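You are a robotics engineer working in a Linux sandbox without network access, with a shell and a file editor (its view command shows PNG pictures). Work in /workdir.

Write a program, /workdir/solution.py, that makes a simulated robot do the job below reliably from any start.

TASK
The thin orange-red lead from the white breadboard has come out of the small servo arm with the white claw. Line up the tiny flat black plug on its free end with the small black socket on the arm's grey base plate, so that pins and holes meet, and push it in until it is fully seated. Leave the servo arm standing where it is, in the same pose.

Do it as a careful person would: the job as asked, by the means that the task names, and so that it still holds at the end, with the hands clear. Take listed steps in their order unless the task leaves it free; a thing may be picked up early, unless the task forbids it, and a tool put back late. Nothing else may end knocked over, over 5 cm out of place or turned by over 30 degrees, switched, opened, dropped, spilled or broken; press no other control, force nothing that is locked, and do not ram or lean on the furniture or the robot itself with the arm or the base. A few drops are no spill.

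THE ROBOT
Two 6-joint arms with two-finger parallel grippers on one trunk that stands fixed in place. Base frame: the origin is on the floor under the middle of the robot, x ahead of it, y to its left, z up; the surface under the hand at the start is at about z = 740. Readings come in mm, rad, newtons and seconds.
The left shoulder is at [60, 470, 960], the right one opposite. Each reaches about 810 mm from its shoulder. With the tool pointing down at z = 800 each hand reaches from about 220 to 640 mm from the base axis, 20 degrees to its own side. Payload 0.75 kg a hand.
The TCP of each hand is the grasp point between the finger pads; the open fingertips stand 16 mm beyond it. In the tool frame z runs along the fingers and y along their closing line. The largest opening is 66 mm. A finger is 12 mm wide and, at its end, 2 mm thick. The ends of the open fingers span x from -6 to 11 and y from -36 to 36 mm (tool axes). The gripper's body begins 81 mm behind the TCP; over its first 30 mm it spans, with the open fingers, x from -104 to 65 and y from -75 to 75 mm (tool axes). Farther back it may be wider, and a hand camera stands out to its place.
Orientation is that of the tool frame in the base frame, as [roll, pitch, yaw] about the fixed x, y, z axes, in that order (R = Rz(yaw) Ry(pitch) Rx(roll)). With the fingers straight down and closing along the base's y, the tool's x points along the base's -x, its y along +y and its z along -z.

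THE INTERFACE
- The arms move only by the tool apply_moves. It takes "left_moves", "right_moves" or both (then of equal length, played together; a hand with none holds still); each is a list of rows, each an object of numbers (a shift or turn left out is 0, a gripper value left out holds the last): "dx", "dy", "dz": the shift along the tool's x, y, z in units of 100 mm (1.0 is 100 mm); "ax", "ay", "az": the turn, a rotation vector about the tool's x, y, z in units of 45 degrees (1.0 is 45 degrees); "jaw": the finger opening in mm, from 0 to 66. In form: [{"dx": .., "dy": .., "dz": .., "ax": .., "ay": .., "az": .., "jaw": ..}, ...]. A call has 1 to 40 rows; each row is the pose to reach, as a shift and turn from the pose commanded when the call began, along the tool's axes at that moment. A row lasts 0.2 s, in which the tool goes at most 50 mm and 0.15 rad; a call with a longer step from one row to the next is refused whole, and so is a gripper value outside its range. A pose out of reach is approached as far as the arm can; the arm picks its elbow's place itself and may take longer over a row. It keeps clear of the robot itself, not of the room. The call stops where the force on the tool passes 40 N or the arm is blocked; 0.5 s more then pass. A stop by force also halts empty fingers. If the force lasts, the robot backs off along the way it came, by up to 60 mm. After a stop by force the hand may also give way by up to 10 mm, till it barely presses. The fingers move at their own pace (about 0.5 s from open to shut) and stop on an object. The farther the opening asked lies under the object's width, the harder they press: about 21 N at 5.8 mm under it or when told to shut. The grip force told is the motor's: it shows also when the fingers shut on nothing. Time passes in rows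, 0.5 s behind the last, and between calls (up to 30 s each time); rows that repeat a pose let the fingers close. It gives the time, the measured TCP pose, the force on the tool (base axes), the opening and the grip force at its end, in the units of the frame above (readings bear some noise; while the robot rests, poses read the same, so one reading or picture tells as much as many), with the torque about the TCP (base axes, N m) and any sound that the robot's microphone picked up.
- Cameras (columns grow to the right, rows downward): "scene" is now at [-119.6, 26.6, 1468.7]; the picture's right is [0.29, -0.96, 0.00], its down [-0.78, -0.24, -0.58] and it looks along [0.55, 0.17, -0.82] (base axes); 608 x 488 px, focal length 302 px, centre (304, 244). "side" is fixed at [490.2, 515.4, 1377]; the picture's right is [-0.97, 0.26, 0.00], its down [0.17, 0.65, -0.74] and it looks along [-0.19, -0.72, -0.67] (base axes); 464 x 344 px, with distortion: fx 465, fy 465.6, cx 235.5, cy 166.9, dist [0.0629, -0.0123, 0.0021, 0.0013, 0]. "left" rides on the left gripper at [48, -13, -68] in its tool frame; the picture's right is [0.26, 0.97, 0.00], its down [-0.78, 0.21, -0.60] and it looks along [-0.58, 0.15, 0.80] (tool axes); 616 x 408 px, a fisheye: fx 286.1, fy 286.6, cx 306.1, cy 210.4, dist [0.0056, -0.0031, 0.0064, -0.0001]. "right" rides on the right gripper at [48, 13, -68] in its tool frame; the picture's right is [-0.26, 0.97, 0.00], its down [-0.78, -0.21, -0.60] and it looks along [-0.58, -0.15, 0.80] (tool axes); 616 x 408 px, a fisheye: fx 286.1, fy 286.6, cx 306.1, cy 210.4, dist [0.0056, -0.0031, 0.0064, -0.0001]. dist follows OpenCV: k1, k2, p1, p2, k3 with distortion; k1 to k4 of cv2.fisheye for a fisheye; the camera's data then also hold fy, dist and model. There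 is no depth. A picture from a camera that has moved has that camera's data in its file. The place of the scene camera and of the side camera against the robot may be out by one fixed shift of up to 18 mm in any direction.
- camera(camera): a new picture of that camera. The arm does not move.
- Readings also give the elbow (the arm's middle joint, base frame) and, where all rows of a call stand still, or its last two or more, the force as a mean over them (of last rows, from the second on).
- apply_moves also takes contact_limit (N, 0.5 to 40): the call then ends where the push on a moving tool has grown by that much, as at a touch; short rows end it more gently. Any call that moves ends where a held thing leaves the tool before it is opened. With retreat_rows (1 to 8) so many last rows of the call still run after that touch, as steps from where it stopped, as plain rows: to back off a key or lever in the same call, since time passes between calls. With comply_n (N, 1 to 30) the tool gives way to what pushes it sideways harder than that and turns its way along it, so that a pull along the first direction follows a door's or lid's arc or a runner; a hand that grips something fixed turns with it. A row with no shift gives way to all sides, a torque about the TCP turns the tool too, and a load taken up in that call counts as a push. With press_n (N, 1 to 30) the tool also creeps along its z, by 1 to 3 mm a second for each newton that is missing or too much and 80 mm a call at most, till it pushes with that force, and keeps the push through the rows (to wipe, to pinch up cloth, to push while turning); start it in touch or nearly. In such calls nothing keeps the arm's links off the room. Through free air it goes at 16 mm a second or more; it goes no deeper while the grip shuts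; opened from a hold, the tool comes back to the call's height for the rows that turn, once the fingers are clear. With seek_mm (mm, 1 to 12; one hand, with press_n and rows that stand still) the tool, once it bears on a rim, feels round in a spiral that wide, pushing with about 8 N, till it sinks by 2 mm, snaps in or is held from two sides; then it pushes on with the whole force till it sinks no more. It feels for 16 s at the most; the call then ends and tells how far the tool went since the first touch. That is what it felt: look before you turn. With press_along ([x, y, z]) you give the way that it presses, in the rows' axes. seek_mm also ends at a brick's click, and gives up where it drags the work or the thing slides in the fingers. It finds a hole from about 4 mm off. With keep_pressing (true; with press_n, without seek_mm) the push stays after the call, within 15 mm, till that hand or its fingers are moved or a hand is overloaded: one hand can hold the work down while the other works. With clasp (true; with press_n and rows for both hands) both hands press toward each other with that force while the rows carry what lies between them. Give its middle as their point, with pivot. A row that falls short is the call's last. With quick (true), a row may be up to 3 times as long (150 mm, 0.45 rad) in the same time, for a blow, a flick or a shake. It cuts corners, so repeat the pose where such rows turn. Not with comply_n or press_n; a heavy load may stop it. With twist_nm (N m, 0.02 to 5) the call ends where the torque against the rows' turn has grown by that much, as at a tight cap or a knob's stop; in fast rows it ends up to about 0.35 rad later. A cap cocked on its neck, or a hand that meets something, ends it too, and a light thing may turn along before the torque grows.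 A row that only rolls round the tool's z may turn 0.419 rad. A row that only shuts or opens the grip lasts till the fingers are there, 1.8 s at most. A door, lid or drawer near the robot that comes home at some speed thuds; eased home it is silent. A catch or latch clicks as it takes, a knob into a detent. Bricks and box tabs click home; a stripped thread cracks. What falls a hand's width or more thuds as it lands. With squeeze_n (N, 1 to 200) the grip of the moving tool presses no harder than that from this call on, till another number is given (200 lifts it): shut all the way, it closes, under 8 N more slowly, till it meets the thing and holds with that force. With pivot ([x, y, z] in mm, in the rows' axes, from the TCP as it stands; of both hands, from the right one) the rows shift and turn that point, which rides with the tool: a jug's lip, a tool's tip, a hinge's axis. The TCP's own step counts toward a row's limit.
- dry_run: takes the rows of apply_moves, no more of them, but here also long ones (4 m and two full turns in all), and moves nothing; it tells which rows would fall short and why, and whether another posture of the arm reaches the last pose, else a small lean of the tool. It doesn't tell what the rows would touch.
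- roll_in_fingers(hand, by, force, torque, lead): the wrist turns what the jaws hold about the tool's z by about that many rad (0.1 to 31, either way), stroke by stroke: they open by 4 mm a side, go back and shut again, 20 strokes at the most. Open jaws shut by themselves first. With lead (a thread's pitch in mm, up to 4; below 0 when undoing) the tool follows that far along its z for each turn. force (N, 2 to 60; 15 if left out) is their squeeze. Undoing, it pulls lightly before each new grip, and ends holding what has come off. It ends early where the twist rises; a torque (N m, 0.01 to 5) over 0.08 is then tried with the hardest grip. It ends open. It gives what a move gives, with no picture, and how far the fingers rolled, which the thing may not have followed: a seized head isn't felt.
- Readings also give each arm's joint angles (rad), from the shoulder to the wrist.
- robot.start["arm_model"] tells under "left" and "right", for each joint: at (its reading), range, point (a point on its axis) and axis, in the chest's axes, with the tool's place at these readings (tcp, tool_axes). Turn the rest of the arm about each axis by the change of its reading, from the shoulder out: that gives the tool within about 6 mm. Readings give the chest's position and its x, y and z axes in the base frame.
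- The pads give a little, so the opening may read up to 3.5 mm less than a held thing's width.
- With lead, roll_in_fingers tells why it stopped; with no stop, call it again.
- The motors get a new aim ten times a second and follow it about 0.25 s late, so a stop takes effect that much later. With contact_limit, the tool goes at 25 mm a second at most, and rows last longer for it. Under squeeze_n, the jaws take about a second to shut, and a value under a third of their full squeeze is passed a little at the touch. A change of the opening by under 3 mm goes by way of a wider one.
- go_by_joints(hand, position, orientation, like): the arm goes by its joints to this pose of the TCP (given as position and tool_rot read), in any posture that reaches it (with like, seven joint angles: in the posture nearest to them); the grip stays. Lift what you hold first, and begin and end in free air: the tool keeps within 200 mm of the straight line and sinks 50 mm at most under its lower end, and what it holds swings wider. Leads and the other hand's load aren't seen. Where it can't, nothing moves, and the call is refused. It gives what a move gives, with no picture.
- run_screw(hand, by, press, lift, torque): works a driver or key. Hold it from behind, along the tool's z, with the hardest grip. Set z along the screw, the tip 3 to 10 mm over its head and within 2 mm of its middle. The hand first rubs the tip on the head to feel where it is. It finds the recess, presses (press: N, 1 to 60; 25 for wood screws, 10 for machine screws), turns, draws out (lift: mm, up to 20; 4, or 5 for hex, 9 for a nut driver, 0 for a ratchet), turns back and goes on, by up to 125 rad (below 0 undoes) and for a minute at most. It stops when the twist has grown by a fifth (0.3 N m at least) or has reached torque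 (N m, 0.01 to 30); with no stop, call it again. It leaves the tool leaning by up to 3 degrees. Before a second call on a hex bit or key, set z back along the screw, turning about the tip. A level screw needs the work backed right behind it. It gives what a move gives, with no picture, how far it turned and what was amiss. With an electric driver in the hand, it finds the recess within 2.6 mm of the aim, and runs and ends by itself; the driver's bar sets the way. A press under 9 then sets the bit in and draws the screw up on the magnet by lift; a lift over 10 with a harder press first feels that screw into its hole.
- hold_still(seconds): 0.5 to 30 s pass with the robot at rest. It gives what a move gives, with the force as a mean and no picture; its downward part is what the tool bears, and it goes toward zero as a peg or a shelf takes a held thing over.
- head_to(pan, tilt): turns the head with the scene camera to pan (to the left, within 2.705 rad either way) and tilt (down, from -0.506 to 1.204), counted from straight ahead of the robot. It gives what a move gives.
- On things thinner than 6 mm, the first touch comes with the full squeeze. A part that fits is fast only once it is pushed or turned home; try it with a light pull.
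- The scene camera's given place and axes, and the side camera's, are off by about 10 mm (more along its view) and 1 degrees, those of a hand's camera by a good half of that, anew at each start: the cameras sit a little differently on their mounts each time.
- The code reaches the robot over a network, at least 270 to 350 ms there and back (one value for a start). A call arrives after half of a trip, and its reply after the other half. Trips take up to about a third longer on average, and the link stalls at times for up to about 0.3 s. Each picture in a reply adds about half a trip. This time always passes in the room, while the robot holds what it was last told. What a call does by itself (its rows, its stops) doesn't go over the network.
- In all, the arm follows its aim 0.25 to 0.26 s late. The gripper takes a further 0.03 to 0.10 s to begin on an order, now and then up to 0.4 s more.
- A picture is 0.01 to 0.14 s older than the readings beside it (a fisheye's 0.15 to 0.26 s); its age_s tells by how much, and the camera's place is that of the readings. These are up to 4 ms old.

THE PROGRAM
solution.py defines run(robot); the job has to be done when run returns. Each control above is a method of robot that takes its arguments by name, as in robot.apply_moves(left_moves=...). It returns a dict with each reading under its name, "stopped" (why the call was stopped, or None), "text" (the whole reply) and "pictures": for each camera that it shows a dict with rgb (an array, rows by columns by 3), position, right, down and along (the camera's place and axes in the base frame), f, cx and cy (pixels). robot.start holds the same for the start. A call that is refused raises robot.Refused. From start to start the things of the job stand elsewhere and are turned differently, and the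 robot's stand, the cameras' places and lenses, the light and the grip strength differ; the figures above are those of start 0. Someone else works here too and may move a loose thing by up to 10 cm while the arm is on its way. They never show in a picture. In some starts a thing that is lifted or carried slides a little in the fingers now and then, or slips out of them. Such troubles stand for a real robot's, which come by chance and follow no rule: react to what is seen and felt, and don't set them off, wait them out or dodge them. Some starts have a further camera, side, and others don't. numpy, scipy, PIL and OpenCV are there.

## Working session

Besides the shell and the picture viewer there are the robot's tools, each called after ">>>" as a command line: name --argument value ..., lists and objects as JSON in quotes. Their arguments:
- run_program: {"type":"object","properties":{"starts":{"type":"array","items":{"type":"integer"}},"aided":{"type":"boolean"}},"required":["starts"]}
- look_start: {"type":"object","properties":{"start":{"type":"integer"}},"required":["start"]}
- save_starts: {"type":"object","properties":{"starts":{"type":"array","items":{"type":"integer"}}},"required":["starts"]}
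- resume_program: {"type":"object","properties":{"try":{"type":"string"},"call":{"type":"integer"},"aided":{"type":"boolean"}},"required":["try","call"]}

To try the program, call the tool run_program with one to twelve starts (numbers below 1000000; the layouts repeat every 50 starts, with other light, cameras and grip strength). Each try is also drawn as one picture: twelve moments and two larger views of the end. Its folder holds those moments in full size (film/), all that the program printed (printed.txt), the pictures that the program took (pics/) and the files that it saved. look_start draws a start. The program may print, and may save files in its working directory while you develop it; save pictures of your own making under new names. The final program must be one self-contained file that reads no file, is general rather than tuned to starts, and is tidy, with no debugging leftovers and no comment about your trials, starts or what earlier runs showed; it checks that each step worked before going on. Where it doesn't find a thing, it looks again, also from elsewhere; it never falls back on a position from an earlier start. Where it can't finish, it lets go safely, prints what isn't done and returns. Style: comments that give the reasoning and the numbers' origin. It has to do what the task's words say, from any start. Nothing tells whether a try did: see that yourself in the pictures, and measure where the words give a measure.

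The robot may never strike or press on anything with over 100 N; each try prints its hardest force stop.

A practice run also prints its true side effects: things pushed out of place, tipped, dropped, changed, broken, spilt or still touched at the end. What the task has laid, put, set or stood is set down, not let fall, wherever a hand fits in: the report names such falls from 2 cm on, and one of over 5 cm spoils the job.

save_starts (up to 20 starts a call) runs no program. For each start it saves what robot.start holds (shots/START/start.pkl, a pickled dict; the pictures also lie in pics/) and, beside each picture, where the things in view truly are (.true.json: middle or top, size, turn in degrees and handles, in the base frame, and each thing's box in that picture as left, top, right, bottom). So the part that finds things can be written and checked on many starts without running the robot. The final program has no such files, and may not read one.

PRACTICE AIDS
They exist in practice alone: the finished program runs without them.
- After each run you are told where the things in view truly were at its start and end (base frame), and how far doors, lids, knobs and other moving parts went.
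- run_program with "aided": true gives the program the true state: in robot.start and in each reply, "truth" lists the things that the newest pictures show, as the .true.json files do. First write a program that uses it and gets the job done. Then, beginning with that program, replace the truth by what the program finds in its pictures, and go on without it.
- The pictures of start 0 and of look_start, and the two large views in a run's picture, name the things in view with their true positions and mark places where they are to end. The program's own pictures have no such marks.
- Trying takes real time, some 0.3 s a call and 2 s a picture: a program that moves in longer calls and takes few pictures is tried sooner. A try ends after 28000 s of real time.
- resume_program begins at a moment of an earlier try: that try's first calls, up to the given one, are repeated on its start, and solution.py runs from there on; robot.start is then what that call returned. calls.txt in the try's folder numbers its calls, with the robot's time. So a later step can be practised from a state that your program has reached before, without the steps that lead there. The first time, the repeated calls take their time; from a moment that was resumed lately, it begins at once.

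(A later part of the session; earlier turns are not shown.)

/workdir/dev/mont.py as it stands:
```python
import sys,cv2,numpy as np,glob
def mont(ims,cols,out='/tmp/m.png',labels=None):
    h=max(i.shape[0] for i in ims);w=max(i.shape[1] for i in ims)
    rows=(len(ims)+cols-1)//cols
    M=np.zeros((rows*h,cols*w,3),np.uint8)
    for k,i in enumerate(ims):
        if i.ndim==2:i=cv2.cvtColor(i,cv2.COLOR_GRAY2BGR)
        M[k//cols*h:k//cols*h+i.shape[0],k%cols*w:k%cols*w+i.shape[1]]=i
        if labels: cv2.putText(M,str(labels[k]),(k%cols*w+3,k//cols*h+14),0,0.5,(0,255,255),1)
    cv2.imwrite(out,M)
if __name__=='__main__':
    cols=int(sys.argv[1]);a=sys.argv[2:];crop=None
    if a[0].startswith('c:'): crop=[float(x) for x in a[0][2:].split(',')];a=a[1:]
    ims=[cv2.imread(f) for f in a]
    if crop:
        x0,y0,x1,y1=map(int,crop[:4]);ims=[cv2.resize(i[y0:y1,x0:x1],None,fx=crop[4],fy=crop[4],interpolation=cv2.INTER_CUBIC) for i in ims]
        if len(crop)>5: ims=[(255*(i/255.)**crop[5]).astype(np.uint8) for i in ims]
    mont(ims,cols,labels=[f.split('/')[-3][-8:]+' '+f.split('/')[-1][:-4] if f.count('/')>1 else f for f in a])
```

>>> run_program --starts '[8]' --aided true

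```text
start 8: the program ran to its end; ended at 62 s after 51 calls; force stops 0; side effects: claw rig is still touched; rig plug is still touched; picture: runs/015_start8/film.png
truly, at the start (base frame, mm): servo lead rig plug middle [435.0, 144.0, 746.0], turned 71.0 degrees; servo claw rig middle [448.0, -88.0, 765.0], turned -63.0 degrees; claw turntable middle [445.0, -90.0, 815.0], turned to -0.0 degrees (shut -75.0, open 75.0); claw boom middle [461.0, -134.0, 826.0], turned to -0.0 degrees (shut -25.0, open 50.0); tilt knob middle [563.0, 219.0, 769.0], turned to -50.0 degrees (shut -150.0, open 150.0); crocodile clip middle [600.0, 312.0, 800.0], turned -142.0 degrees; knob board middle [572.0, 237.0, 760.0], turned -52.0 degrees; claw knob middle [583.0, 194.0, 769.0], turned to 0.0 degrees (shut -150.0, open 150.0); claw wire middle [616.0, 294.0, 798.0]; roll wire middle [603.0, 316.0, 793.0]; pan wire middle [605.0, 315.0, 794.0]; claw wrist middle [488.0, -180.0, 815.0], turned to 0.0 degrees (shut -75.0, open 75.0); tilt wire middle [649.0, 280.0, 801.0]; servo lead middle [612.0, 183.0, 759.0]; crocodile clip middle [658.0, 238.0, 793.0], turned -142.0 degrees; claw finger middle [493.0, -221.0, 828.0], turned to 17.5 degrees (shut 0.0, open 35.0)
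truly, at the end (base frame, mm): servo lead rig plug middle [443.0, -32.0, 762.0], turned 117.0 degrees; servo claw rig middle [448.0, -88.0, 765.0], turned -63.0 degrees; claw turntable middle [445.0, -89.0, 815.0], turned to 0.0 degrees (shut -75.0, open 75.0); claw boom middle [461.0, -133.0, 826.0], turned to -0.2 degrees (shut -25.0, open 50.0); claw wrist middle [488.0, -180.0, 815.0], turned to 0.1 degrees (shut -75.0, open 75.0); claw thumb middle [528.0, -202.0, 828.0], turned to 17.5 degrees (shut 0.0, open 35.0); claw finger middle [493.0, -220.0, 828.0], turned to 17.5 degrees (shut 0.0, open 35.0); servo lead middle [603.0, 127.0, 765.0]; claw knob middle [583.0, 194.0, 769.0], turned to 0.0 degrees (shut -150.0, open 150.0); tilt knob middle [563.0, 219.0, 769.0], turned to -50.0 degrees (shut -150.0, open 150.0); knob board middle [572.0, 237.0, 760.0], turned -52.0 degrees; crocodile clip middle [658.0, 238.0, 793.0], turned -142.0 degrees; green test lead middle [781.0, -110.0, 763.0]; claw wire middle [616.0, 294.0, 798.0]; tilt wire middle [649.0, 280.0, 801.0]; crocodile clip middle [600.0, 312.0, 800.0], turned -142.0 degrees
truly, parts that move: claw turntable turns from -75 (shut) to 75 (open) degrees: -0 at the start, -0 to -0 on the way, 0 at the end; claw boom turns from -25 (shut) to 50 (open) degrees: -0 at the start, -0.2 to -0 on the way, -0.2 at the end; tilt knob turns from -150 (shut) to 150 (open) degrees: -50 at the start, -50 to -50 on the way, -50 at the end; claw knob turns from -150 (shut) to 150 (open) degrees: 0 at the start, 0 to 0 on the way, 0 at the end; claw wrist turns from -75 (shut) to 75 (open) degrees: 0 at the start, 0 to 0.1 on the way, 0.1 at the end; claw finger turns from 0 (shut) to 35 (open) degrees: 17.5 at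 the start, 17.5 to 17.5 on the way, 17.5 at the end; claw thumb turns from 0 (shut) to 35 (open) degrees: 17.5 at the start, 17.5 to 17.5 on the way, 17.5 at the end; pan knob turns from -150 (shut) to 150 (open) degrees: 0 at the start, 0 to 0 on the way, 0 at the end
1  0.   -0.05] [ 0.27  0.42 -0.08] 0.83 [1.11 0.3  0.65 0.02 0.05 0.03]
hover [-52.2  20.3  34.9  -0.1  -0.    0. ] [-17.  -3.   4.] 11.2   
plug [443.0, -32.0, 775.0] inrig [-52.17  20.97  35.  ] yaw 117.0 tilt 5 [769.0, 781.0] rig [448.0, -88.0, 765.0] -63.0
stored state.pkl 25
32 [-52.   20.4  31.7   0.    0.   -0. ] [-23.  -5.   5.] 11.2   
29 [-51.9  20.7  28.8   0.1   0.1  -0. ] [-5. -2.  6.] 11.2   
27 [-51.9  20.5  26.5  -0.1   0.   -0.2] [-8. -3.  4.] 11.2   
25 [-52.3  20.2  24.9  -0.2   0.1  -0.2] [-4. -2.  4.] 11.2   
24 [-50.7  21.4  25.2   0.1  -0.4  -0.1] [5. 2. 4.] 11.2   
23 [-52.5  21.   22.7   0.    0.1  -0. ] [-5. -1.  4.] 11.2  ['heard: snap'] 
22 [-52.1  20.8  22.4  -0.1   0.   -0.1] [-12.  -2.   5.] 11.2   plug [443.0, -32.0, 763.0] inrig [-52.17  20.97  23.  ] yaw 117.0 tilt 4 [756.0, 769.0] rig [448.0, -88.0, 765.0] -63.0
F1 [-51.5  20.6  22.   -0.1  -0.1  -0.1] [-0. -0.  7.] 11.2   plug [443.0, -32.0, 762.0] inrig [-52.17  20.97  22.  ] yaw 117.0 tilt 4 [756.0, 768.0] rig [448.0, -88.0, 765.0] -63.0
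F2 [-51.5  20.6  21.9   0.   -0.2   0.1] [-7. -2.  8.] 11.2   plug [443.0, -32.0, 762.0] inrig [-52.17  20.97  22.  ] yaw 117.0 tilt 4 [756.0, 768.0] rig [448.0, -88.0, 765.0] -63.0
F3 [-51.7  20.5  21.9  -0.1   0.    0.1] [-7. -2.  8.] 11.2   plug [443.0, -32.0, 762.0] inrig [-52.17  20.97  22.  ] yaw 117.0 tilt 3 [756.0, 768.0] rig [448.0, -88.0, 765.0] -63.0
F4 [-51.6  20.7  21.8   0.   -0.1   0.2] [14.  4. 13.] 11.2   plug [443.0, -32.0, 762.0] inrig [-52.17  20.97  22.  ] yaw 117.0 tilt 3 [756.0, 768.0] rig [448.0, -88.0, 765.0] -63.0
F6 [-51.8  20.6  21.7  -0.1  -0.1   0.1] [14.  3. 15.] 11.2   plug [443.0, -32.0, 762.0] inrig [-52.17  20.97  22.  ] yaw 117.0 tilt 2 [756.0, 768.0] rig [448.0, -88.0, 765.0] -63.0
F8 [-52.3  20.6  21.3  -0.1   0.    0.1] [-0. -1. 17.] 11.2   plug [443.0, -32.0, 762.0] inrig [-52.17  20.97  22.  ] yaw 117.0 tilt 0 [756.0, 768.0] rig [448.0, -88.0, 765.0] -63.0
F10 [-52.4  20.5  20.9   0.    0.    0.2] [22.  5. 19.] 11.6   plug [443.0, -32.0, 762.0] inrig [-52.17  20.97  22.  ] yaw 117.0 tilt 0 [756.0, 768.0] rig [448.0, -88.0, 765.0] -63.0
F12 [-52.7  20.5  20.5  -0.2   0.    0.3] [15.  4. 20.] 11.6   plug [443.0, -32.0, 762.0] inrig [-52.17  20.97  22.  ] yaw 117.0 tilt 0 [756.0, 768.0] rig [448.0, -88.0, 765.0] -63.0
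F14 [-54.6  20.2  18.8  -0.1   0.5   0.1] [ 7.  1. 24.] 11.6   plug [443.0, -32.0, 762.0] inrig [-52.17  20.97  22.  ] yaw 117.0 tilt 0 [756.0, 768.0] rig [448.0, -88.0, 765.0] -63.0
```

```bash
cd /workdir; python3 dev/mont.py 3 c:170,60,470,280,2,0.6 $(ls runs/015_start8/pics/*left.png | sed -n '4,11p;$p')
```

```text
(no output)
```

View /tmp/m.png

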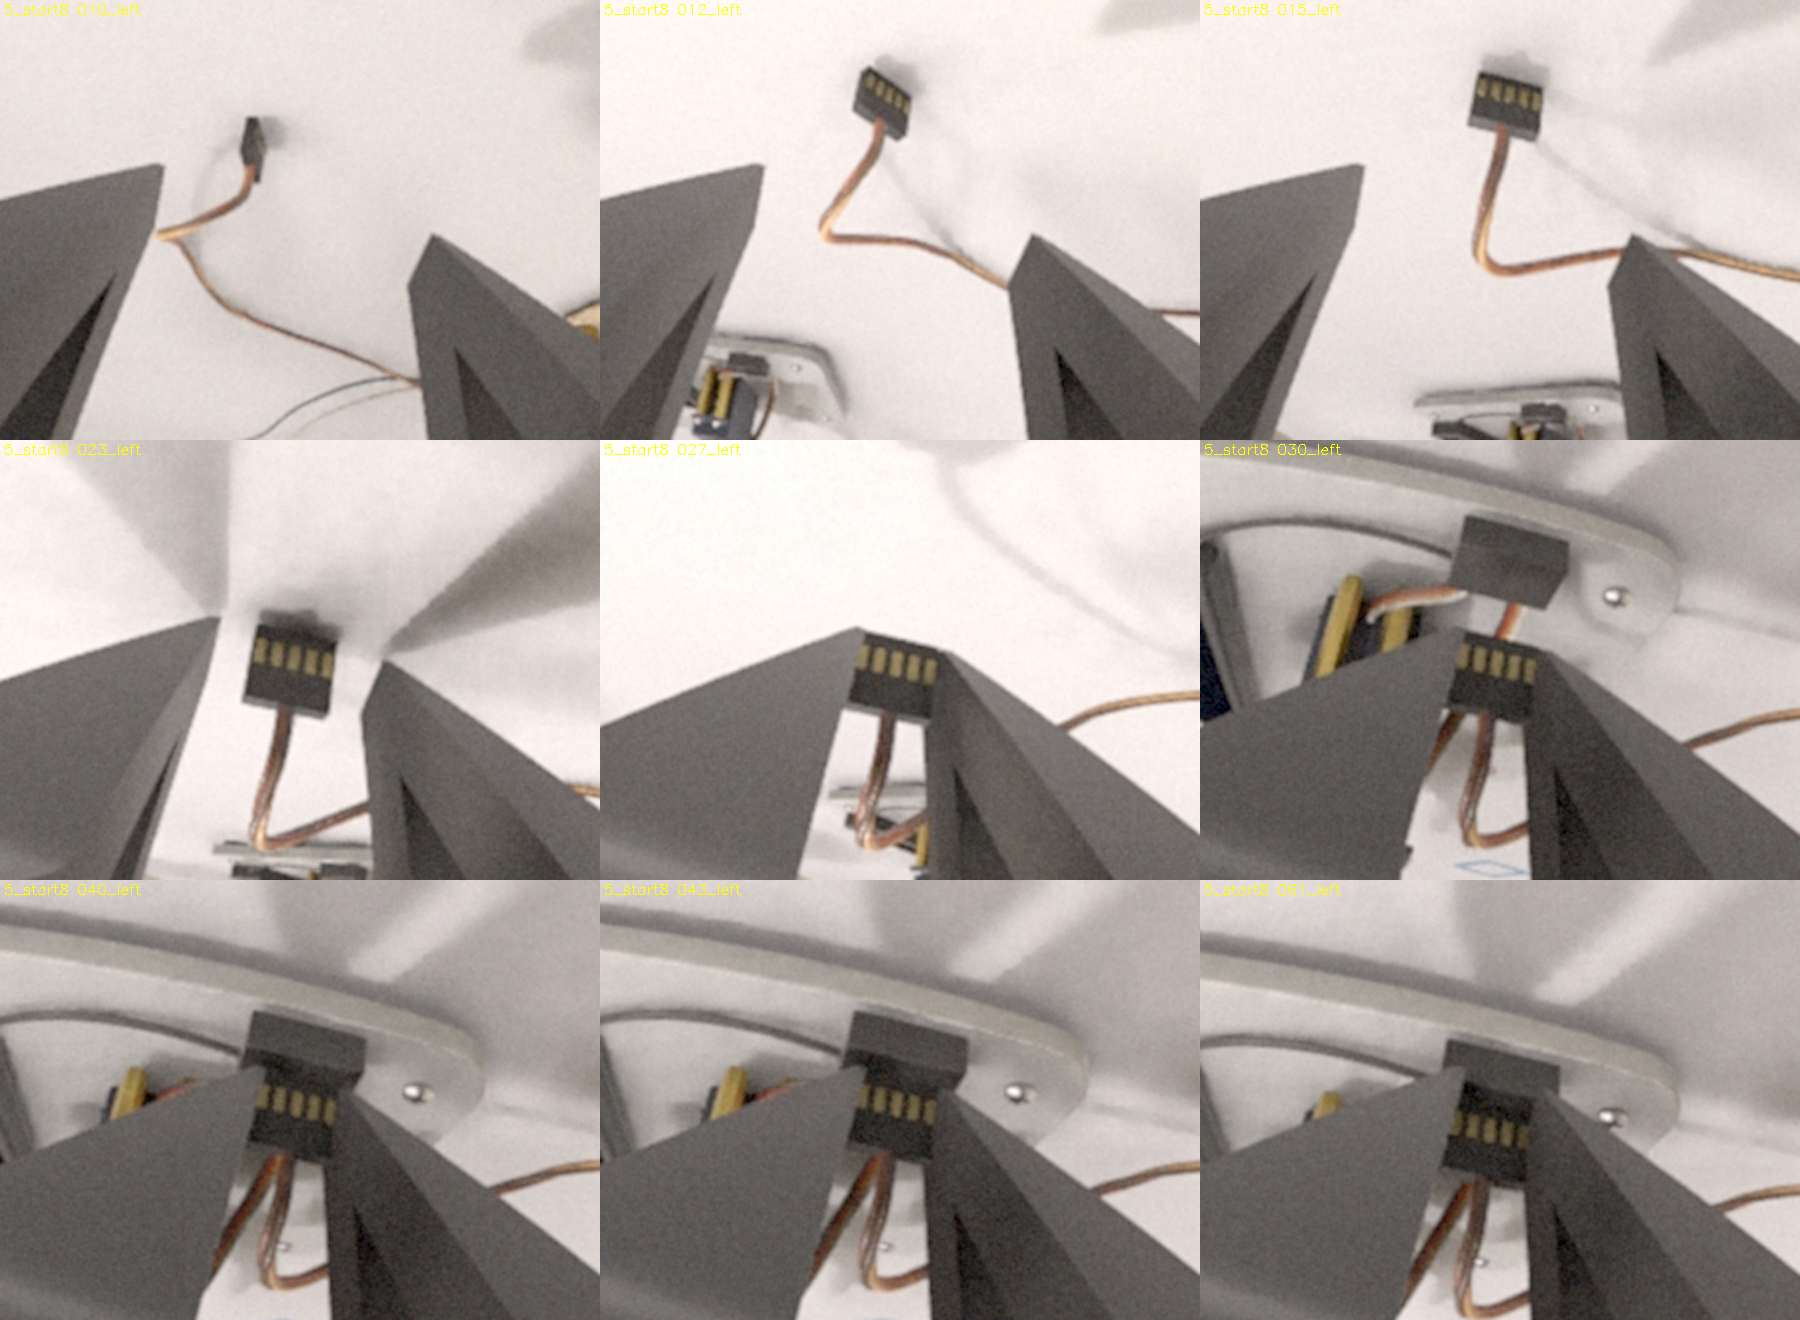

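```bash
cd /workdir; ls; ls dev dev/src runs; cat dev/src/10_geom.py dev/src/20_view.py
```

```text
dev
pics
runs
shots
solution.py
start0
summ.py
dev:
ba.py
base0.py
cal.py
cal2.pkl
cal2.py
cal3.py
dyn.py
e1.py
e2.py
e3.py
fing.py
fing2.py
jit.py
lib.py
mont.py
rigfit.py
rigfit2.py
src
top.py
util.py
x0.py
x1.py
x2.py
x3.py
x4.py
x5.py
x6.py
x7.py

dev/src:
10_geom.py
20_view.py
30_rig.py
40_plug.py
50_arm.py

runs:
002_start1
003_start1
004_start1
005_start3
006_start3
007_start3
008_start3
009_start3
010_start3
011_start3
012_start3
013_start12
014_start12
014_start8
015_start8
import itertools

import cv2
import numpy as np
from scipy.ndimage import gaussian_filter1d, map_coordinates
from scipy.spatial.transform import Rotation

TABLE = 740.0
HANDS = ("left", "right")


class Failed(Exception):
    """A step did not work; the message says what was seen or felt."""


# ---------------------------------------------------------------- poses
# Poses are 4 x 4 matrices in mm. A "twist" is a shift and a rotation vector.

def pose(at=(0, 0, 0), axes=None):
    out = np.eye(4)
    out[:3, 3] = at
    if axes is not None:
        out[:3, :3] = axes
    return out


def turn(x=0.0, y=0.0, z=0.0):
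    return cv2.Rodrigues(np.array([x, y, z], float))[0]


def from_twist(twist):
    return pose(twist[:3], turn(*twist[3:6]))


def to_twist(frame):
    return np.r_[frame[:3, 3], Rotation.from_matrix(frame[:3, :3]).as_rotvec()]


def inv(frame):
    return pose(-frame[:3, :3].T @ frame[:3, 3], frame[:3, :3].T)


def apply(frame, points):
    return np.asarray(points, float) @ frame[:3, :3].T + frame[:3, 3]


def shifted(frame, by):
    return pose(frame[:3, 3] + by, frame[:3, :3])


def unit(v):
    return v / (np.linalg.norm(v, axis=-1, keepdims=True) + 1e-12)


def wrap(angle):
    return (angle + np.pi) % (2 * np.pi) - np.pi


def pointing_down(heading, lean=0.0):
    """Tool axes: fingers down, tipped by lean toward heading, where the hand's camera looks."""
    return turn(z=heading) @ turn(y=np.pi - lean)


# ---------------------------------------------------------------- pictures

class View:
    """One picture with its lens; frame is the camera's pose in the base frame."""

    def __init__(self, picture):
        self.rgb = np.asarray(picture["rgb"], np.float32)
        self.grey = self.rgb.mean(axis=2)
        self.focal = np.array([picture["f"], picture.get("fy", picture["f"])])
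        self.centre = np.array([picture["cx"], picture["cy"]])
        self.fisheye = picture.get("model") == "fisheye"
        self.dist = np.asarray(picture.get("dist", np.zeros(4)), float)
        axes = np.stack([picture[k] for k in ("right", "down", "along")], axis=1)
        self.frame = pose(picture["position"], Rotation.from_matrix(axes).as_matrix())
        rows, cols = np.indices(self.grey.shape)
        self.free = np.ones(self.grey.shape, np.uint8)
        if self.fisheye:
            # The image circle ends 314 px from the centre.
            self.free[np.hypot(cols - self.centre[0], rows - self.centre[1]) > 305] = 0

    def _stretch(self, angle):
        return np.polyval(np.r_[self.dist[3::-1], 1.0], angle * angle)

    def pixels(self, points):
        """Pixels of points given in the camera's axes."""
        xy = points[..., :2]
        if self.fisheye:
            r = np.linalg.norm(xy, axis=-1) + 1e-9
            angle = np.arctan2(r, points[..., 2])
            scale = angle * self._stretch(np.minimum(angle, 1.3)) / r
        else:
            scale = 1 / np.maximum(points[..., 2], 1.0)
        return xy * scale[..., None] * self.focal + self.centre

    def rays(self, pixels):
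        """Unit rays, in the camera's axes."""
        xy = (np.asarray(pixels, float) - self.centre) / self.focal
        if not self.fisheye:
            return unit(np.concatenate([xy, np.ones_like(xy[..., :1])], axis=-1))
        bent = angle = np.linalg.norm(xy, axis=-1, keepdims=True) + 1e-9
        for _ in range(4):
            angle = bent / self._stretch(np.minimum(angle, 1.3))
        return np.concatenate([xy / bent * np.sin(angle), np.cos(angle)], axis=-1)

    def project(self, points):
        return self.pixels(apply(inv(self.frame), points))

    def on_level(self, pixels, z):
        rays = self.rays(pixels) @ self.frame[:3, :3].T
        reach = (z - self.frame[2, 3]) / np.minimum(rays[..., 2:], -1e-3)
        return self.frame[:3, 3] + reach * rays

    def sees(self, pixels):
        return sample(self.free, pixels, order=0, mode="constant") > 0

    def edges(self, pixels, normals, reach):
        """Offset along each normal to the best dark-to-bright step, and its slope."""
        steps = np.arange(-reach - 2, reach + 2.01, 0.5)
        line = pixels[:, None] + steps[None, :, None] * normals[:, None]
        side = (normals[:, ::-1] * [1, -1])[:, None]
        profile = sum(sample(self.grey, line + k * side) for k in (-0.7, 0, 0.7)) / 3
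        slope = 2 * gaussian_filter1d(profile, 1.6, axis=1, order=1, mode="nearest")
        near = np.exp(-0.5 * (steps / (1.2 * reach)) ** 2)
        best = np.argmax((slope * near)[:, 4:-4], axis=1) + 4
        left, top, right = (slope[np.arange(len(pixels)), best + k] for k in (-1, 0, 1))
        vertex = 0.5 * (left - right) / np.minimum(left - 2 * top + right, -1e-6)
        return steps[best] + 0.5 * np.clip(vertex, -1.5, 1.5), top


def sample(image, pixels, order=1, mode="nearest"):
    return map_coordinates(image, [pixels[..., 1], pixels[..., 0]], order=order, mode=mode)


def hits(origin, rays, boxes, grow=0.0):
    """Distance along each ray to each box [low corner, high corner]; inf for a miss."""
    rays = np.where(np.abs(rays) < 1e-9, 1e-9, rays)[:, None]
    a, b = (boxes[:, 0] - grow - origin) / rays, (boxes[:, 1] + grow - origin) / rays
    enter, leave = np.minimum(a, b).max(axis=2), np.maximum(a, b).min(axis=2)
    return np.where((enter < leave) & (leave > 0), enter, np.inf)


def box_outline(box, eye, spacing):
    """Points on the outline of a box seen from eye, and directions that run round it."""
    points, tangents = [], []
    facing = np.array([eye < box[0], eye > box[1]])
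    for a in range(3):
        b, c = (a + 1) % 3, (a + 2) % 3
        count = max(int((box[1, a] - box[0, a]) / spacing), 1)
        for i, j in itertools.product((0, 1), repeat=2):
            if facing[i, b] == facing[j, c]:
                continue
            edge = np.empty((count, 3))
            edge[:, a] = np.linspace(box[0, a], box[1, a], count + 2)[1:-1]
            edge[:, b], edge[:, c] = box[i, b], box[j, c]
            along = np.eye(3)[a]
            along *= np.sign(np.cross(edge[0] - eye, along) @ (edge[0] - box.mean(axis=0)))
            points.append(edge)
            tangents.append(np.tile(along, (count, 1)))
    return np.vstack(points), np.vstack(tangents)


def outline_pixels(view, in_camera, points, tangents):
    """Pixels of outline points and their outward normals."""
    pixels = view.pixels(apply(in_camera, points))
    along = unit(view.pixels(apply(in_camera, points + 0.1 * tangents)) - pixels)
    return pixels, along[:, ::-1] * [-1, 1]


def fit_outlines(sights, spread, reaches, start=None):
    """Finds the parameters that lay dark outlines on the edges in the pictures.

    A sight is (view, place, outline): place(parameters) gives the thing's pose in the
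    camera and outline(that pose) its outline. spread is each parameter's prior deviation
    from zero, and reaches are the search widths in px, round by round. Returns the
    parameters, their covariance and the share of the outline that lies on an edge.
    """
    spread = np.asarray(spread, float)
    x = np.zeros(len(spread)) if start is None else np.array(start, float)
    for reach in reaches:
        normal, pull, on_edge = np.diag(spread ** -2.0), -x / spread ** 2, [np.zeros(1)]
        noise = max(0.4, reach / 5)
        for view, place, outline in sights:
            points, tangents = outline(place(x))
            if not len(points):
                continue
            pixels, normals = outline_pixels(view, place(x), points, tangents)
            offset, slope = view.edges(pixels, normals, reach)
            moved = np.stack([apply(place(x + step), points) for step in 1e-4 * np.eye(len(x))])
            jacobian = ((view.pixels(moved) - pixels) * normals).sum(axis=2).T / 1e-4
            # Grain gives slopes of up to 4 grey levels a pixel; outliers fade out.
            weight = np.clip((slope - 4) / 10, 0, 1) / (1 + (offset / (2 * noise)) ** 2) ** 2
            normal += jacobian.T @ (jacobian * weight[:, None]) / noise ** 2
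            pull += jacobian.T @ (weight * offset) / noise ** 2
            on_edge.append((slope > 6) & (np.abs(offset) < 1.0))
        x = x + np.linalg.solve(normal, pull)
    return x, np.linalg.inv(normal), np.concatenate(on_edge).mean()


# ---------------------------------------------------------------- the fingers
# Triangulated from hand pictures at several openings, in tool axes, for the finger on
# the +y side with the jaws shut. Its inner face leans back by 6 degrees.

FINGER_EDGES = [([5.9, -0.1, 16.0], [0.3, -0.1, 16.0], 8),
                ([-2.76, 0.24, 12.73], [-25.64, 6.61, -50.0], 16),
                ([15.45, 17.73, -20.0], [8.58, 3.14, 14.0], 12)]
FINGER_BLADE = np.array([[8.2, 0, 16], [-1.6, 0, 16], [8.2, 2.3, 16], [-1.6, 2.3, 16],
                         [-32.3, 8.5, -68], [-32.3, 30, -68], [19.7, 5.8, -42], [19.7, 27, -42]])
FINGER_ROOT = np.array([[x, y, z] for y in (6.0, 34.0) for x, z in
                        ((19, -40), (26, -44), (30, -50), (31, -58), (24, -75), (-32, -75))])
FINGERTIP = np.array([3.3, 0.0, 16.0])


def nominal_mount(hand):
    """The hand camera in the tool frame, as the robot's description gives it."""
    side = 1 if hand == "right" else -1
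    along, right = np.array([-0.577, -0.153 * side, 0.802]), np.array([-0.256 * side, 0.967, 0])
    axes = np.stack([right, np.cross(along, right), along], axis=1)
    return pose([47.6, 12.6 * side, -67.7], Rotation.from_matrix(axes).as_matrix())


def finger_outline(opening):
    points, tangents = [], []
    for side, (a, b, count) in itertools.product((-1, 1), FINGER_EDGES):
        points.append((np.linspace(a, b, count) + [0, opening / 2, 0]) * [1, side, 1])
        tangents.append(np.tile(unit(np.subtract(b, a)) * [side, 1, side], (count, 1)))
    return np.vstack(points), np.vstack(tangents)


def finger_mask(view, mount, opening):
    mask = np.zeros(view.grey.shape, np.uint8)
    for side, part in itertools.product((-1, 1), (FINGER_BLADE, FINGER_ROOT)):
        corners = apply(inv(mount), (part + [0, opening / 2, 0]) * [1, side, 1])
        for trio in itertools.combinations(corners, 3):
            rim = np.vstack([np.linspace(trio[k - 1], trio[k], 8) for k in range(3)])
            cv2.fillPoly(mask, [np.round(8 * view.pixels(rim)).astype(np.int32)], 1, shift=3)
    return mask


def fit_mount(hand, shots):
    """The camera's true place in the tool frame from (view, opening) pairs, and the fit's share."""
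    nominal = nominal_mount(hand)
    shifts = np.array(list(itertools.product(range(-10, 11, 2), range(-10, 11, 2),
                                             range(-24, 25, 4))), float)
    score = np.zeros(len(shifts))
    sights = []
    for view, opening in shots:
        outline = finger_outline(opening)
        _, normals = outline_pixels(view, inv(nominal), *outline)
        pixels = view.pixels(apply(inv(nominal), outline[0]) - shifts[:, None])
        bright = (view.grey > 0.45 * np.percentile(view.grey, 85)).astype(np.float32)
        bright = cv2.GaussianBlur(bright, (0, 0), 3)
        score += (sample(bright, pixels + 5 * normals) - sample(bright, pixels - 5 * normals)).mean(axis=1)
        sights.append((view, lambda x: inv(nominal @ from_twist(x)), lambda _, o=outline: o))
    x, _, share = fit_outlines(sights, [4, 4, 8, 0.007, 0.007, 0.007], (12, 8, 5, 3, 2, 2),
                               np.r_[shifts[np.argmax(score)], 0, 0, 0])
    return nominal @ from_twist(x), share
```

```bash
cd /workdir/dev; cat src/30_rig.py src/40_plug.py src/50_arm.py x0.py x7.py
```

```text
# ---------------------------------------------------------------- the servo arm
# Its dark parts as boxes (low corner, high corner), triangulated from hand pictures and
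# scaled to its 120 x 110 mm plate. Origin: on the bench under the turntable's axis;
# x points to the claw.

RIG = np.array([
    [-57.9, 12.2, 9.2, -46.3, 29.7, 15.7],     # socket
    [-37.8, -52.7, 9.2, 37.5, -32.5, 16.6],    # display
    [-29.7, -9.8, 9.2, 10.1, 9.6, 45.3],       # base servo
    [-37.0, -9.0, 35.5, 17.2, 9.0, 38.0],      # its flange
    [-15.9, -22.3, 53.0, 15.6, 16.6, 54.6],    # turntable
    [-9.7, -20.2, 56.2, 9.7, 15.6, 95.2],      # shoulder servo
    [-12.8, -22.3, 53.2, 12.5, -20.7, 103.2],  # its bracket
    [-10.7, 23.2, 75.0, 36.1, 24.8, 96.1],     # boom: two cheeks, front and servo
    [-10.8, -24.8, 75.0, 34.6, -23.2, 96.0],
    [34.0, -38.7, 74.0, 35.8, 24.7, 97.1],
    [35.8, -29.8, 75.7, 71.9, 9.7, 95.1],
    [-36.5, -7.7, 9.2, 17.3, 7.7, 35.1],       # from here on rough hulls of posts, knob, wrist
    [-8.6, -20.2, 95.6, 8.6, 8.6, 102.3],
    [-6.7, -36.5, 79.3, 6.7, -25.0, 92.7],
    [35.5, -36.5, 77.4, 64.3, 17.3, 93.7],
    [72.0, -21.1, 63.0, 120.0, 21.1, 91.8]]).reshape(-1, 2, 3)
RIG_SHARP = 11
CLAW = np.array([[[120.0, -34, 78], [172, 34, 98]]])
PLATE = np.array([[[-60.0, -55, 0], [60, 55, 9]]])


def rig_outline(view):
    def outline(in_camera):
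        eye = inv(in_camera)[:3, 3]
        parts = [box_outline(box, eye, 3.0 if k else 1.0) for k, box in enumerate(RIG[:RIG_SHARP])]
        points, tangents = (np.vstack(part) for part in zip(*parts))
        pixels, normals = outline_pixels(view, in_camera, points, tangents)
        keep = view.sees(pixels - 2 * normals)
        for out in (1.0, 3.5):
            # An edge counts only where something bright lies behind it.
            beside = pixels + out * normals
            keep &= view.sees(beside)
            keep &= np.isinf(hits(eye, view.rays(beside) @ in_camera[:3, :3], RIG)).all(axis=1)
        return points[keep], tangents[keep]
    return outline


# ---------------------------------------------------------------- the plug
# A block of 3 x 12 x 12 mm. Its axes: x through the flat faces, z toward the lead.

PLUG = np.array([[-1.5, -6.0, -6.0], [1.5, 6.0, 6.0]])


def lead_mask(view):
    """Pixels clearly more orange than the bench, whatever the camera's colour cast."""
    rgb = cv2.GaussianBlur(view.rgb, (0, 0), 0.7)
    bench = np.median(rgb[(view.free > 0) & (view.grey >= np.percentile(view.grey, 60))], axis=0)
    red, green, blue = np.moveaxis(rgb / bench, 2, 0)
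    return (red - blue > 0.12) & (red > 1.25 * blue) & (red > green)


def plug_outline(view):
    covered = cv2.dilate(lead_mask(view).astype(np.uint8), np.ones((5, 5)))

    def outline(in_camera):
        points, tangents = box_outline(PLUG, inv(in_camera)[:3, 3], 0.8)
        pixels, normals = outline_pixels(view, in_camera, points, tangents)
        keep = view.sees(pixels) & view.sees(pixels + 2.5 * normals)
        keep &= sample(covered, pixels, order=0) == 0
        return points[keep], tangents[keep]
    return outline


# ---------------------------------------------------------------- an arm

class Arm:
    def __init__(self, link, hand):
        self.link, self.hand = link, hand
        self.side = 1 if hand == "right" else -1
        model = link.robot.start["arm_model"][hand]
        points = np.array(model["point"])
        self.shoulder = points[1] + link.robot.start["chest position"]
        self.lengths = np.linalg.norm(np.diff([points[1], points[3], points[5], model["tcp"]], axis=0), axis=1)
        self.crank = np.arccos((points[3, 2] - points[1, 2]) / self.lengths[0]) - model["at"][1]
        self.limits = np.delete(model["range"], 2, axis=0)
        self.mount = nominal_mount(hand)
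        self.error = np.zeros(9)
        self.command = None
        self.lag = np.array([[0.0035, 0.046, 0.012, 0.004, 0.007, 0.005], [-0.0035, 0.005, -0.002, -0.004, -0.005, -0.005]])

    def forward(self, q):
        yawed = turn(z=self.side * q[0])
        forearm = yawed @ turn(y=q[1] + q[2])
        tool = forearm @ turn(z=self.side * q[3]) @ turn(y=q[4]) @ turn(z=self.side * q[5])
        links = np.array([(yawed @ turn(y=q[1] + self.crank))[:, 2], forearm[:, 2], tool[:, 2]])
        return pose(self.shoulder + self.lengths @ links, tool)

    def inverse(self, tool):
        upper, fore, hand = self.lengths
        wrist = tool[:3, 3] - hand * tool[:3, 2] - self.shoulder
        bend = np.arccos(np.clip((wrist @ wrist - upper ** 2 - fore ** 2) / (2 * upper * fore), -1, 1))
        yaw = np.arctan2(wrist[1], wrist[0])
        pitch = np.arctan2(np.hypot(*wrist[:2]), wrist[2]) - np.arctan2(fore * np.sin(bend), upper + fore * np.cos(bend))
        rest = (turn(z=yaw) @ turn(y=pitch + bend)).T @ tool[:3, :3]
        return np.array([self.side * yaw, pitch - self.crank, bend + self.crank,
                         self.side * np.arctan2(rest[1, 2], rest[0, 2]), np.arccos(np.clip(rest[2, 2], -1, 1)),
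                         self.side * np.arctan2(rest[2, 1], -rest[2, 0])])

    def true_pose(self, q, error=None):
        error = self.error if error is None else error
        return self.forward(q + error[:6]) @ pose(error[6:9])

    def joints_for(self, tool):
        return self.inverse(tool @ pose(-self.error[6:9])) - self.error[:6]

    def reading(self, name):
        return self.link.state[f"{self.hand}_{name}"]

    @property
    def joints(self):
        return self.inverse(pose(self.reading("position"), Rotation.from_euler("xyz", self.reading("tool_rot")).as_matrix()))

    @property
    def tool(self):
        return self.true_pose(self.joints)

    @property
    def opening(self):
        return self.reading("gripper_width")

    def anchor(self, q):
        target = self.forward(q)
        self.link.call("go_by_joints", hand=self.hand, position=target[:3, 3].tolist(),
                       orientation=Rotation.from_matrix(target[:3, :3]).as_euler("xyz").tolist(),
                       like=np.insert(q, 2, 0).tolist())
        self.command = np.array(q)

    def play(self, path, jaw=None, **options):
        origin = inv(self.forward(self.command))
        rows, fine = [], [self.command]
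        for q in path:
            step = to_twist(inv(self.forward(fine[-1])) @ self.forward(q))
            count = int(max(np.linalg.norm(step[:3]) / 42, np.linalg.norm(step[3:]) / 0.125)) + 1
            fine += list(np.linspace(fine[-1], q, count + 1)[1:])
        for q in fine[1:]:
            step = to_twist(origin @ self.forward(q)) / np.repeat([100, np.pi / 4], 3)
            rows.append(dict(zip(("dx", "dy", "dz", "ax", "ay", "az"), step.tolist())))
            if jaw is not None:
                rows[-1]["jaw"] = float(jaw)
        reply = self.link.call("apply_moves", **{f"{self.hand}_moves": rows}, **options)
        self.command = np.array(path[-1])
        self.link.moves.append((self.hand,np.array(fine),self.joints,self.reading('ft_force'),self.reading('wrist_torque')))
        return reply

    def move(self, target, jaw=None, pace=30.0, **options):
        start, goal = self.tool, self.joints_for(target)
        way = to_twist(inv(start) @ target)
        count = int(max(np.linalg.norm(way[:3]) / pace, np.linalg.norm(way[3:]) / 0.1)) + 1
        lag = np.where(goal > self.joints, self.lag[1], self.lag[0])
        path = [self.joints_for(start @ from_twist(way * (k + 1) / count)) - lag for k in range(count)]
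        return self.play(path + path[-1:], jaw, **options)

    def grip(self, jaw, rows=3, **options):
        return self.play([self.command] * rows, jaw, **options)

    def look(self, tag=""):
        view = self.link.picture(self.hand, tag)
        view.joints = self.joints
        view.frame = self.tool @ self.mount
        view.free[cv2.dilate(finger_mask(view, self.mount, self.opening), np.ones((3, 3))) > 0] = 0
        return view


class Link:
    def __init__(self, robot):
        self.robot, self.state = robot, robot.start
        self.log=[]; self.moves=[]; self.truth={}; self.n=0
        self.note(robot.start)

    def note(self,o):
        for t in o.get('truth',[]): self.truth[t['name']]=t

    def call(self, name, **arguments):
        self.state = getattr(self.robot, name)(**arguments); self.note(self.state); self.n+=1
        return self.state

    def picture(self, camera, tag=""):
        o=self.robot.camera(camera=camera); self.note(o); self.n+=1
        self.log.append(dict(cam=camera,tag=tag,n=self.n,pic=o['pictures'][camera],state={k:v for k,v in self.state.items() if k not in('pictures','arm_model')},truth=dict(self.truth)))
        return View(o["pictures"][camera])

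import pickle
np.set_printoptions(precision=2,suppress=True,linewidth=200)
def tw(T):
    t=to_twist(T); return np.r_[t[:3],np.degrees(t[3:])]
def rigtruth(L):
    r=L.truth['servo claw rig']; return pose(r['centre'][:2]+[740],turn(z=np.radians(r['yaw'])))
def pt(L):
    p=L.truth['servo lead rig plug']; r=L.truth['servo claw rig']; return f"plug {p['centre']} inrig {apply(inv(rigtruth(L)),p['centre'])} yaw {p['yaw']} tilt {p['tilt']} {p['foot_top_z']} rig {r['centre']} {r['yaw']}"
def sight(arm,rig,tag='rig',reaches=(20,15,10,7,5,3,2,2),spread=[10,10,10,.06,.06,.06]):
    v=arm.look(tag); T0=inv(v.frame)@rig@pose([-52,21,16]); B=pose([52,-21,-16])
    x,C,sh=fit_outlines([(v,lambda x:T0@from_twist(x)@B,rig_outline(v))],spread,reaches)
    print('sight',x[:3],np.degrees(x[3:]),round(sh,2))
    return v.joints,rig@inv(T0@from_twist(x)@B)@inv(arm.mount)
def calib(arm,S):
    from scipy.optimize import least_squares
    pr=np.array([.015,.015,.015,.04,.04,.04,.5,.5,1.5])
    f=lambda e:np.r_[np.concatenate([tw(inv(arm.true_pose(q,e))@t)*[3,3,3,5,5,5] for q,t in S]),e/pr]
    s=least_squares(f,arm.error,x_scale=pr); arm.error=s.x; print('calib',np.degrees(s.x[:6]),s.x[6:],np.abs(s.fun).max())
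def settle(arm,T,tol=0.7,n=8,jaw=None):
    goal=arm.joints_for(T)
    for k in range(n):
        e=tw(inv(T)@arm.tool); print('  settle',e,(1000*(arm.joints-arm.command)).round(1))
        if np.linalg.norm(e[:3])<tol: break
        d=goal-arm.joints; back=np.array([.012,.0,.02,.015,.02,.015])*np.sign(arm.dirs)
        c=arm.command+0.8*d
        arm.play([c-back*2-[0,.065,0,0,0,0],c-back*2-[0,.065,0,0,0,0],c-back-[0,.02,0,0,0,0],c,c],jaw)
def restore(robot,path):
    st=pickle.load(open(path,'rb')); robot.start.update(st['start'])
    L=Link(robot); h=st.get('hand','right'); A=Arm(L,h); O=Arm(L,'left' if h=='right' else 'right')
    A.mount,A.error,A.command=st['A']; O.mount,O.error,O.command=st['O']
    if 'truth' in st: L.truth={**st['truth'],**L.truth}
    L.call('hold_still',seconds=0.5)
    return L,A,O,st
def store(L,A,O,st,name,**k):
    pickle.dump({**st,**dict(A=(A.mount,A.error,A.command),O=(O.mount,O.error,O.command),truth=L.truth,hand=A.hand),**k},open(name,'wb')); print('stored',name,L.n)
def inhand(L,A,guess):
    v=A.look('held'); T=inv(A.mount)@guess
    x,C,s=fit_outlines([(v,lambda x:T@from_twist(x),plug_outline(v))],[1.5,.3,1.5,.03,.1,.03],(8,6,4,3,2,2)); print('inhand',x[:3],np.degrees(x[3:]),round(s,2),np.sqrt(np.diag(C)))
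    return guess@from_twist(x)
MID=np.array([0,.029,.005,0,.0,0]); HALF=np.array([.002,.021,.005,.002,.004,.003]); E0=np.array([.001,.002,.002,.002,.003,.003])
KJ=np.array([135,135,135,25,55,10.])
def push(A,F):
    q=A.joints; f=lambda q:apply(A.forward(q),FINGERTIP)
    return np.array([(f(q+1e-5*e)-f(q))@F/1e-2 for e in np.eye(6)])/KJ
def servo(A,T,n=1,jaw=None,gain=0.3,F=(0,0,0)):
    if not hasattr(A,'bias'): A.bias=np.zeros(6)
    goal=A.joints_for(T)
    for k in range(n):
        p=push(A,np.array(F)); A.play([goal+p-MID+A.bias+HALF*np.clip((goal+p-A.joints)/E0,-1,1)],jaw)
        A.bias=np.clip(A.bias+gain*(goal-A.joints),-.012,.012)
def reporter(L,A,rig,H):
    def rep(tag,pic=False):
        s=L.state; extra=[l for l in s['text'].split('\n') if not l.startswith(('left','right','chest','head','t:'))]
        if pic: A.look(tag)
        print(tag,tw(inv(rig)@A.tool@H).round(1),(inv(rig)[:3,:3]@A.reading('ft_force')).round(),A.opening,s['stopped'] or '',extra or '',pt(L) if pic else '')
    return rep
def run(robot):
    L=Link(robot); A=Arm(L,'left'); O=Arm(L,'right'); rig=rigtruth(L)
    st=dict(start={k:robot.start[k] for k in('arm_model','chest position')})
    try:
        O.anchor(O.inverse(pose([300,-330,980],pointing_down(0)))); A.anchor(A.inverse(pose([300,250,950],pointing_down(0))))
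        sh=[]
        for j in(30,66): A.grip(j); sh.append((L.picture(A.hand,'finger'),A.opening))
        A.mount,s=fit_mount(A.hand,sh); print('mount',s)
        A.error[:6]=np.radians([-0.34,0.17,-0.32,0.65,0.9,-1.78])
        p=L.truth['servo lead rig plug']; plug=pose(p['centre'],turn(z=np.radians(p['yaw']-180)))
        G=pose([0,0,-1],pointing_down(0,0.5))@pose(-FINGERTIP); V=[]
        for d,a in (([-25,25,50],1.2),([0,15,40],0.5),([0,0,30],0)):
            A.move(shifted(plug@pose(axes=turn(z=a))@G,d),pace=25,jaw=40); v=A.look('plug'); V.append((v,lambda x,T=inv(v.frame)@plug:T@from_twist(x),plug_outline(v)))
        x,C,s=fit_outlines(V,[3,3,3,.1,.1,.1],(8,6,4,3,2,2)); print('plug',x[:3],np.degrees(x[3:]),s,np.sqrt(np.diag(C)))
        plug=plug@from_twist(x); L.call('hold_still',seconds=.5); store(L,A,O,st,'state0.pkl',plug=plug)
        G=pose([0,0,-1],pointing_down(0,0.6))@pose(-FINGERTIP)
        A.move(shifted(plug@G,[0,0,3]),pace=5,jaw=24); servo(A,plug@G,4); A.look('pre'); print(pt(L),tw(inv(plug@G)@A.tool))
        A.grip(0,5); H=inv(A.tool)@plug; H[1,3]=0
        A.move(shifted(plug@G,[0,0,30]),pace=10); H=inhand(L,A,H)
        A.move(rig@pose([-52,21,36])@inv(H),pace=10); inhand(L,A,H); reporter(L,A,rig,H)('hover'); print(pt(L))
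        L.call('hold_still',seconds=.5); store(L,A,O,st,'state.pkl',plug=plug,H=H); rep=reporter(L,A,rig,H)
        for z in (32,29,27,25,24,23,22):
            servo(A,rig@pose([-52,21,z])@inv(H)); rep(z,z==22)
        for f in (1,2,3,4,6,8,10,12,14):
            servo(A,rig@pose([-52,21,21.5])@inv(H),gain=0,F=[0,0,-f]); rep(f'F{f}',1)
            if 'heard' in L.state['text']: print({k:v for k,v in L.state.items() if not k.startswith(('left','right','truth','text'))}); break
    finally: pickle.dump(L.log,open('log.pkl','wb')); pickle.dump(L.moves,open('moves.pkl','wb'))
```

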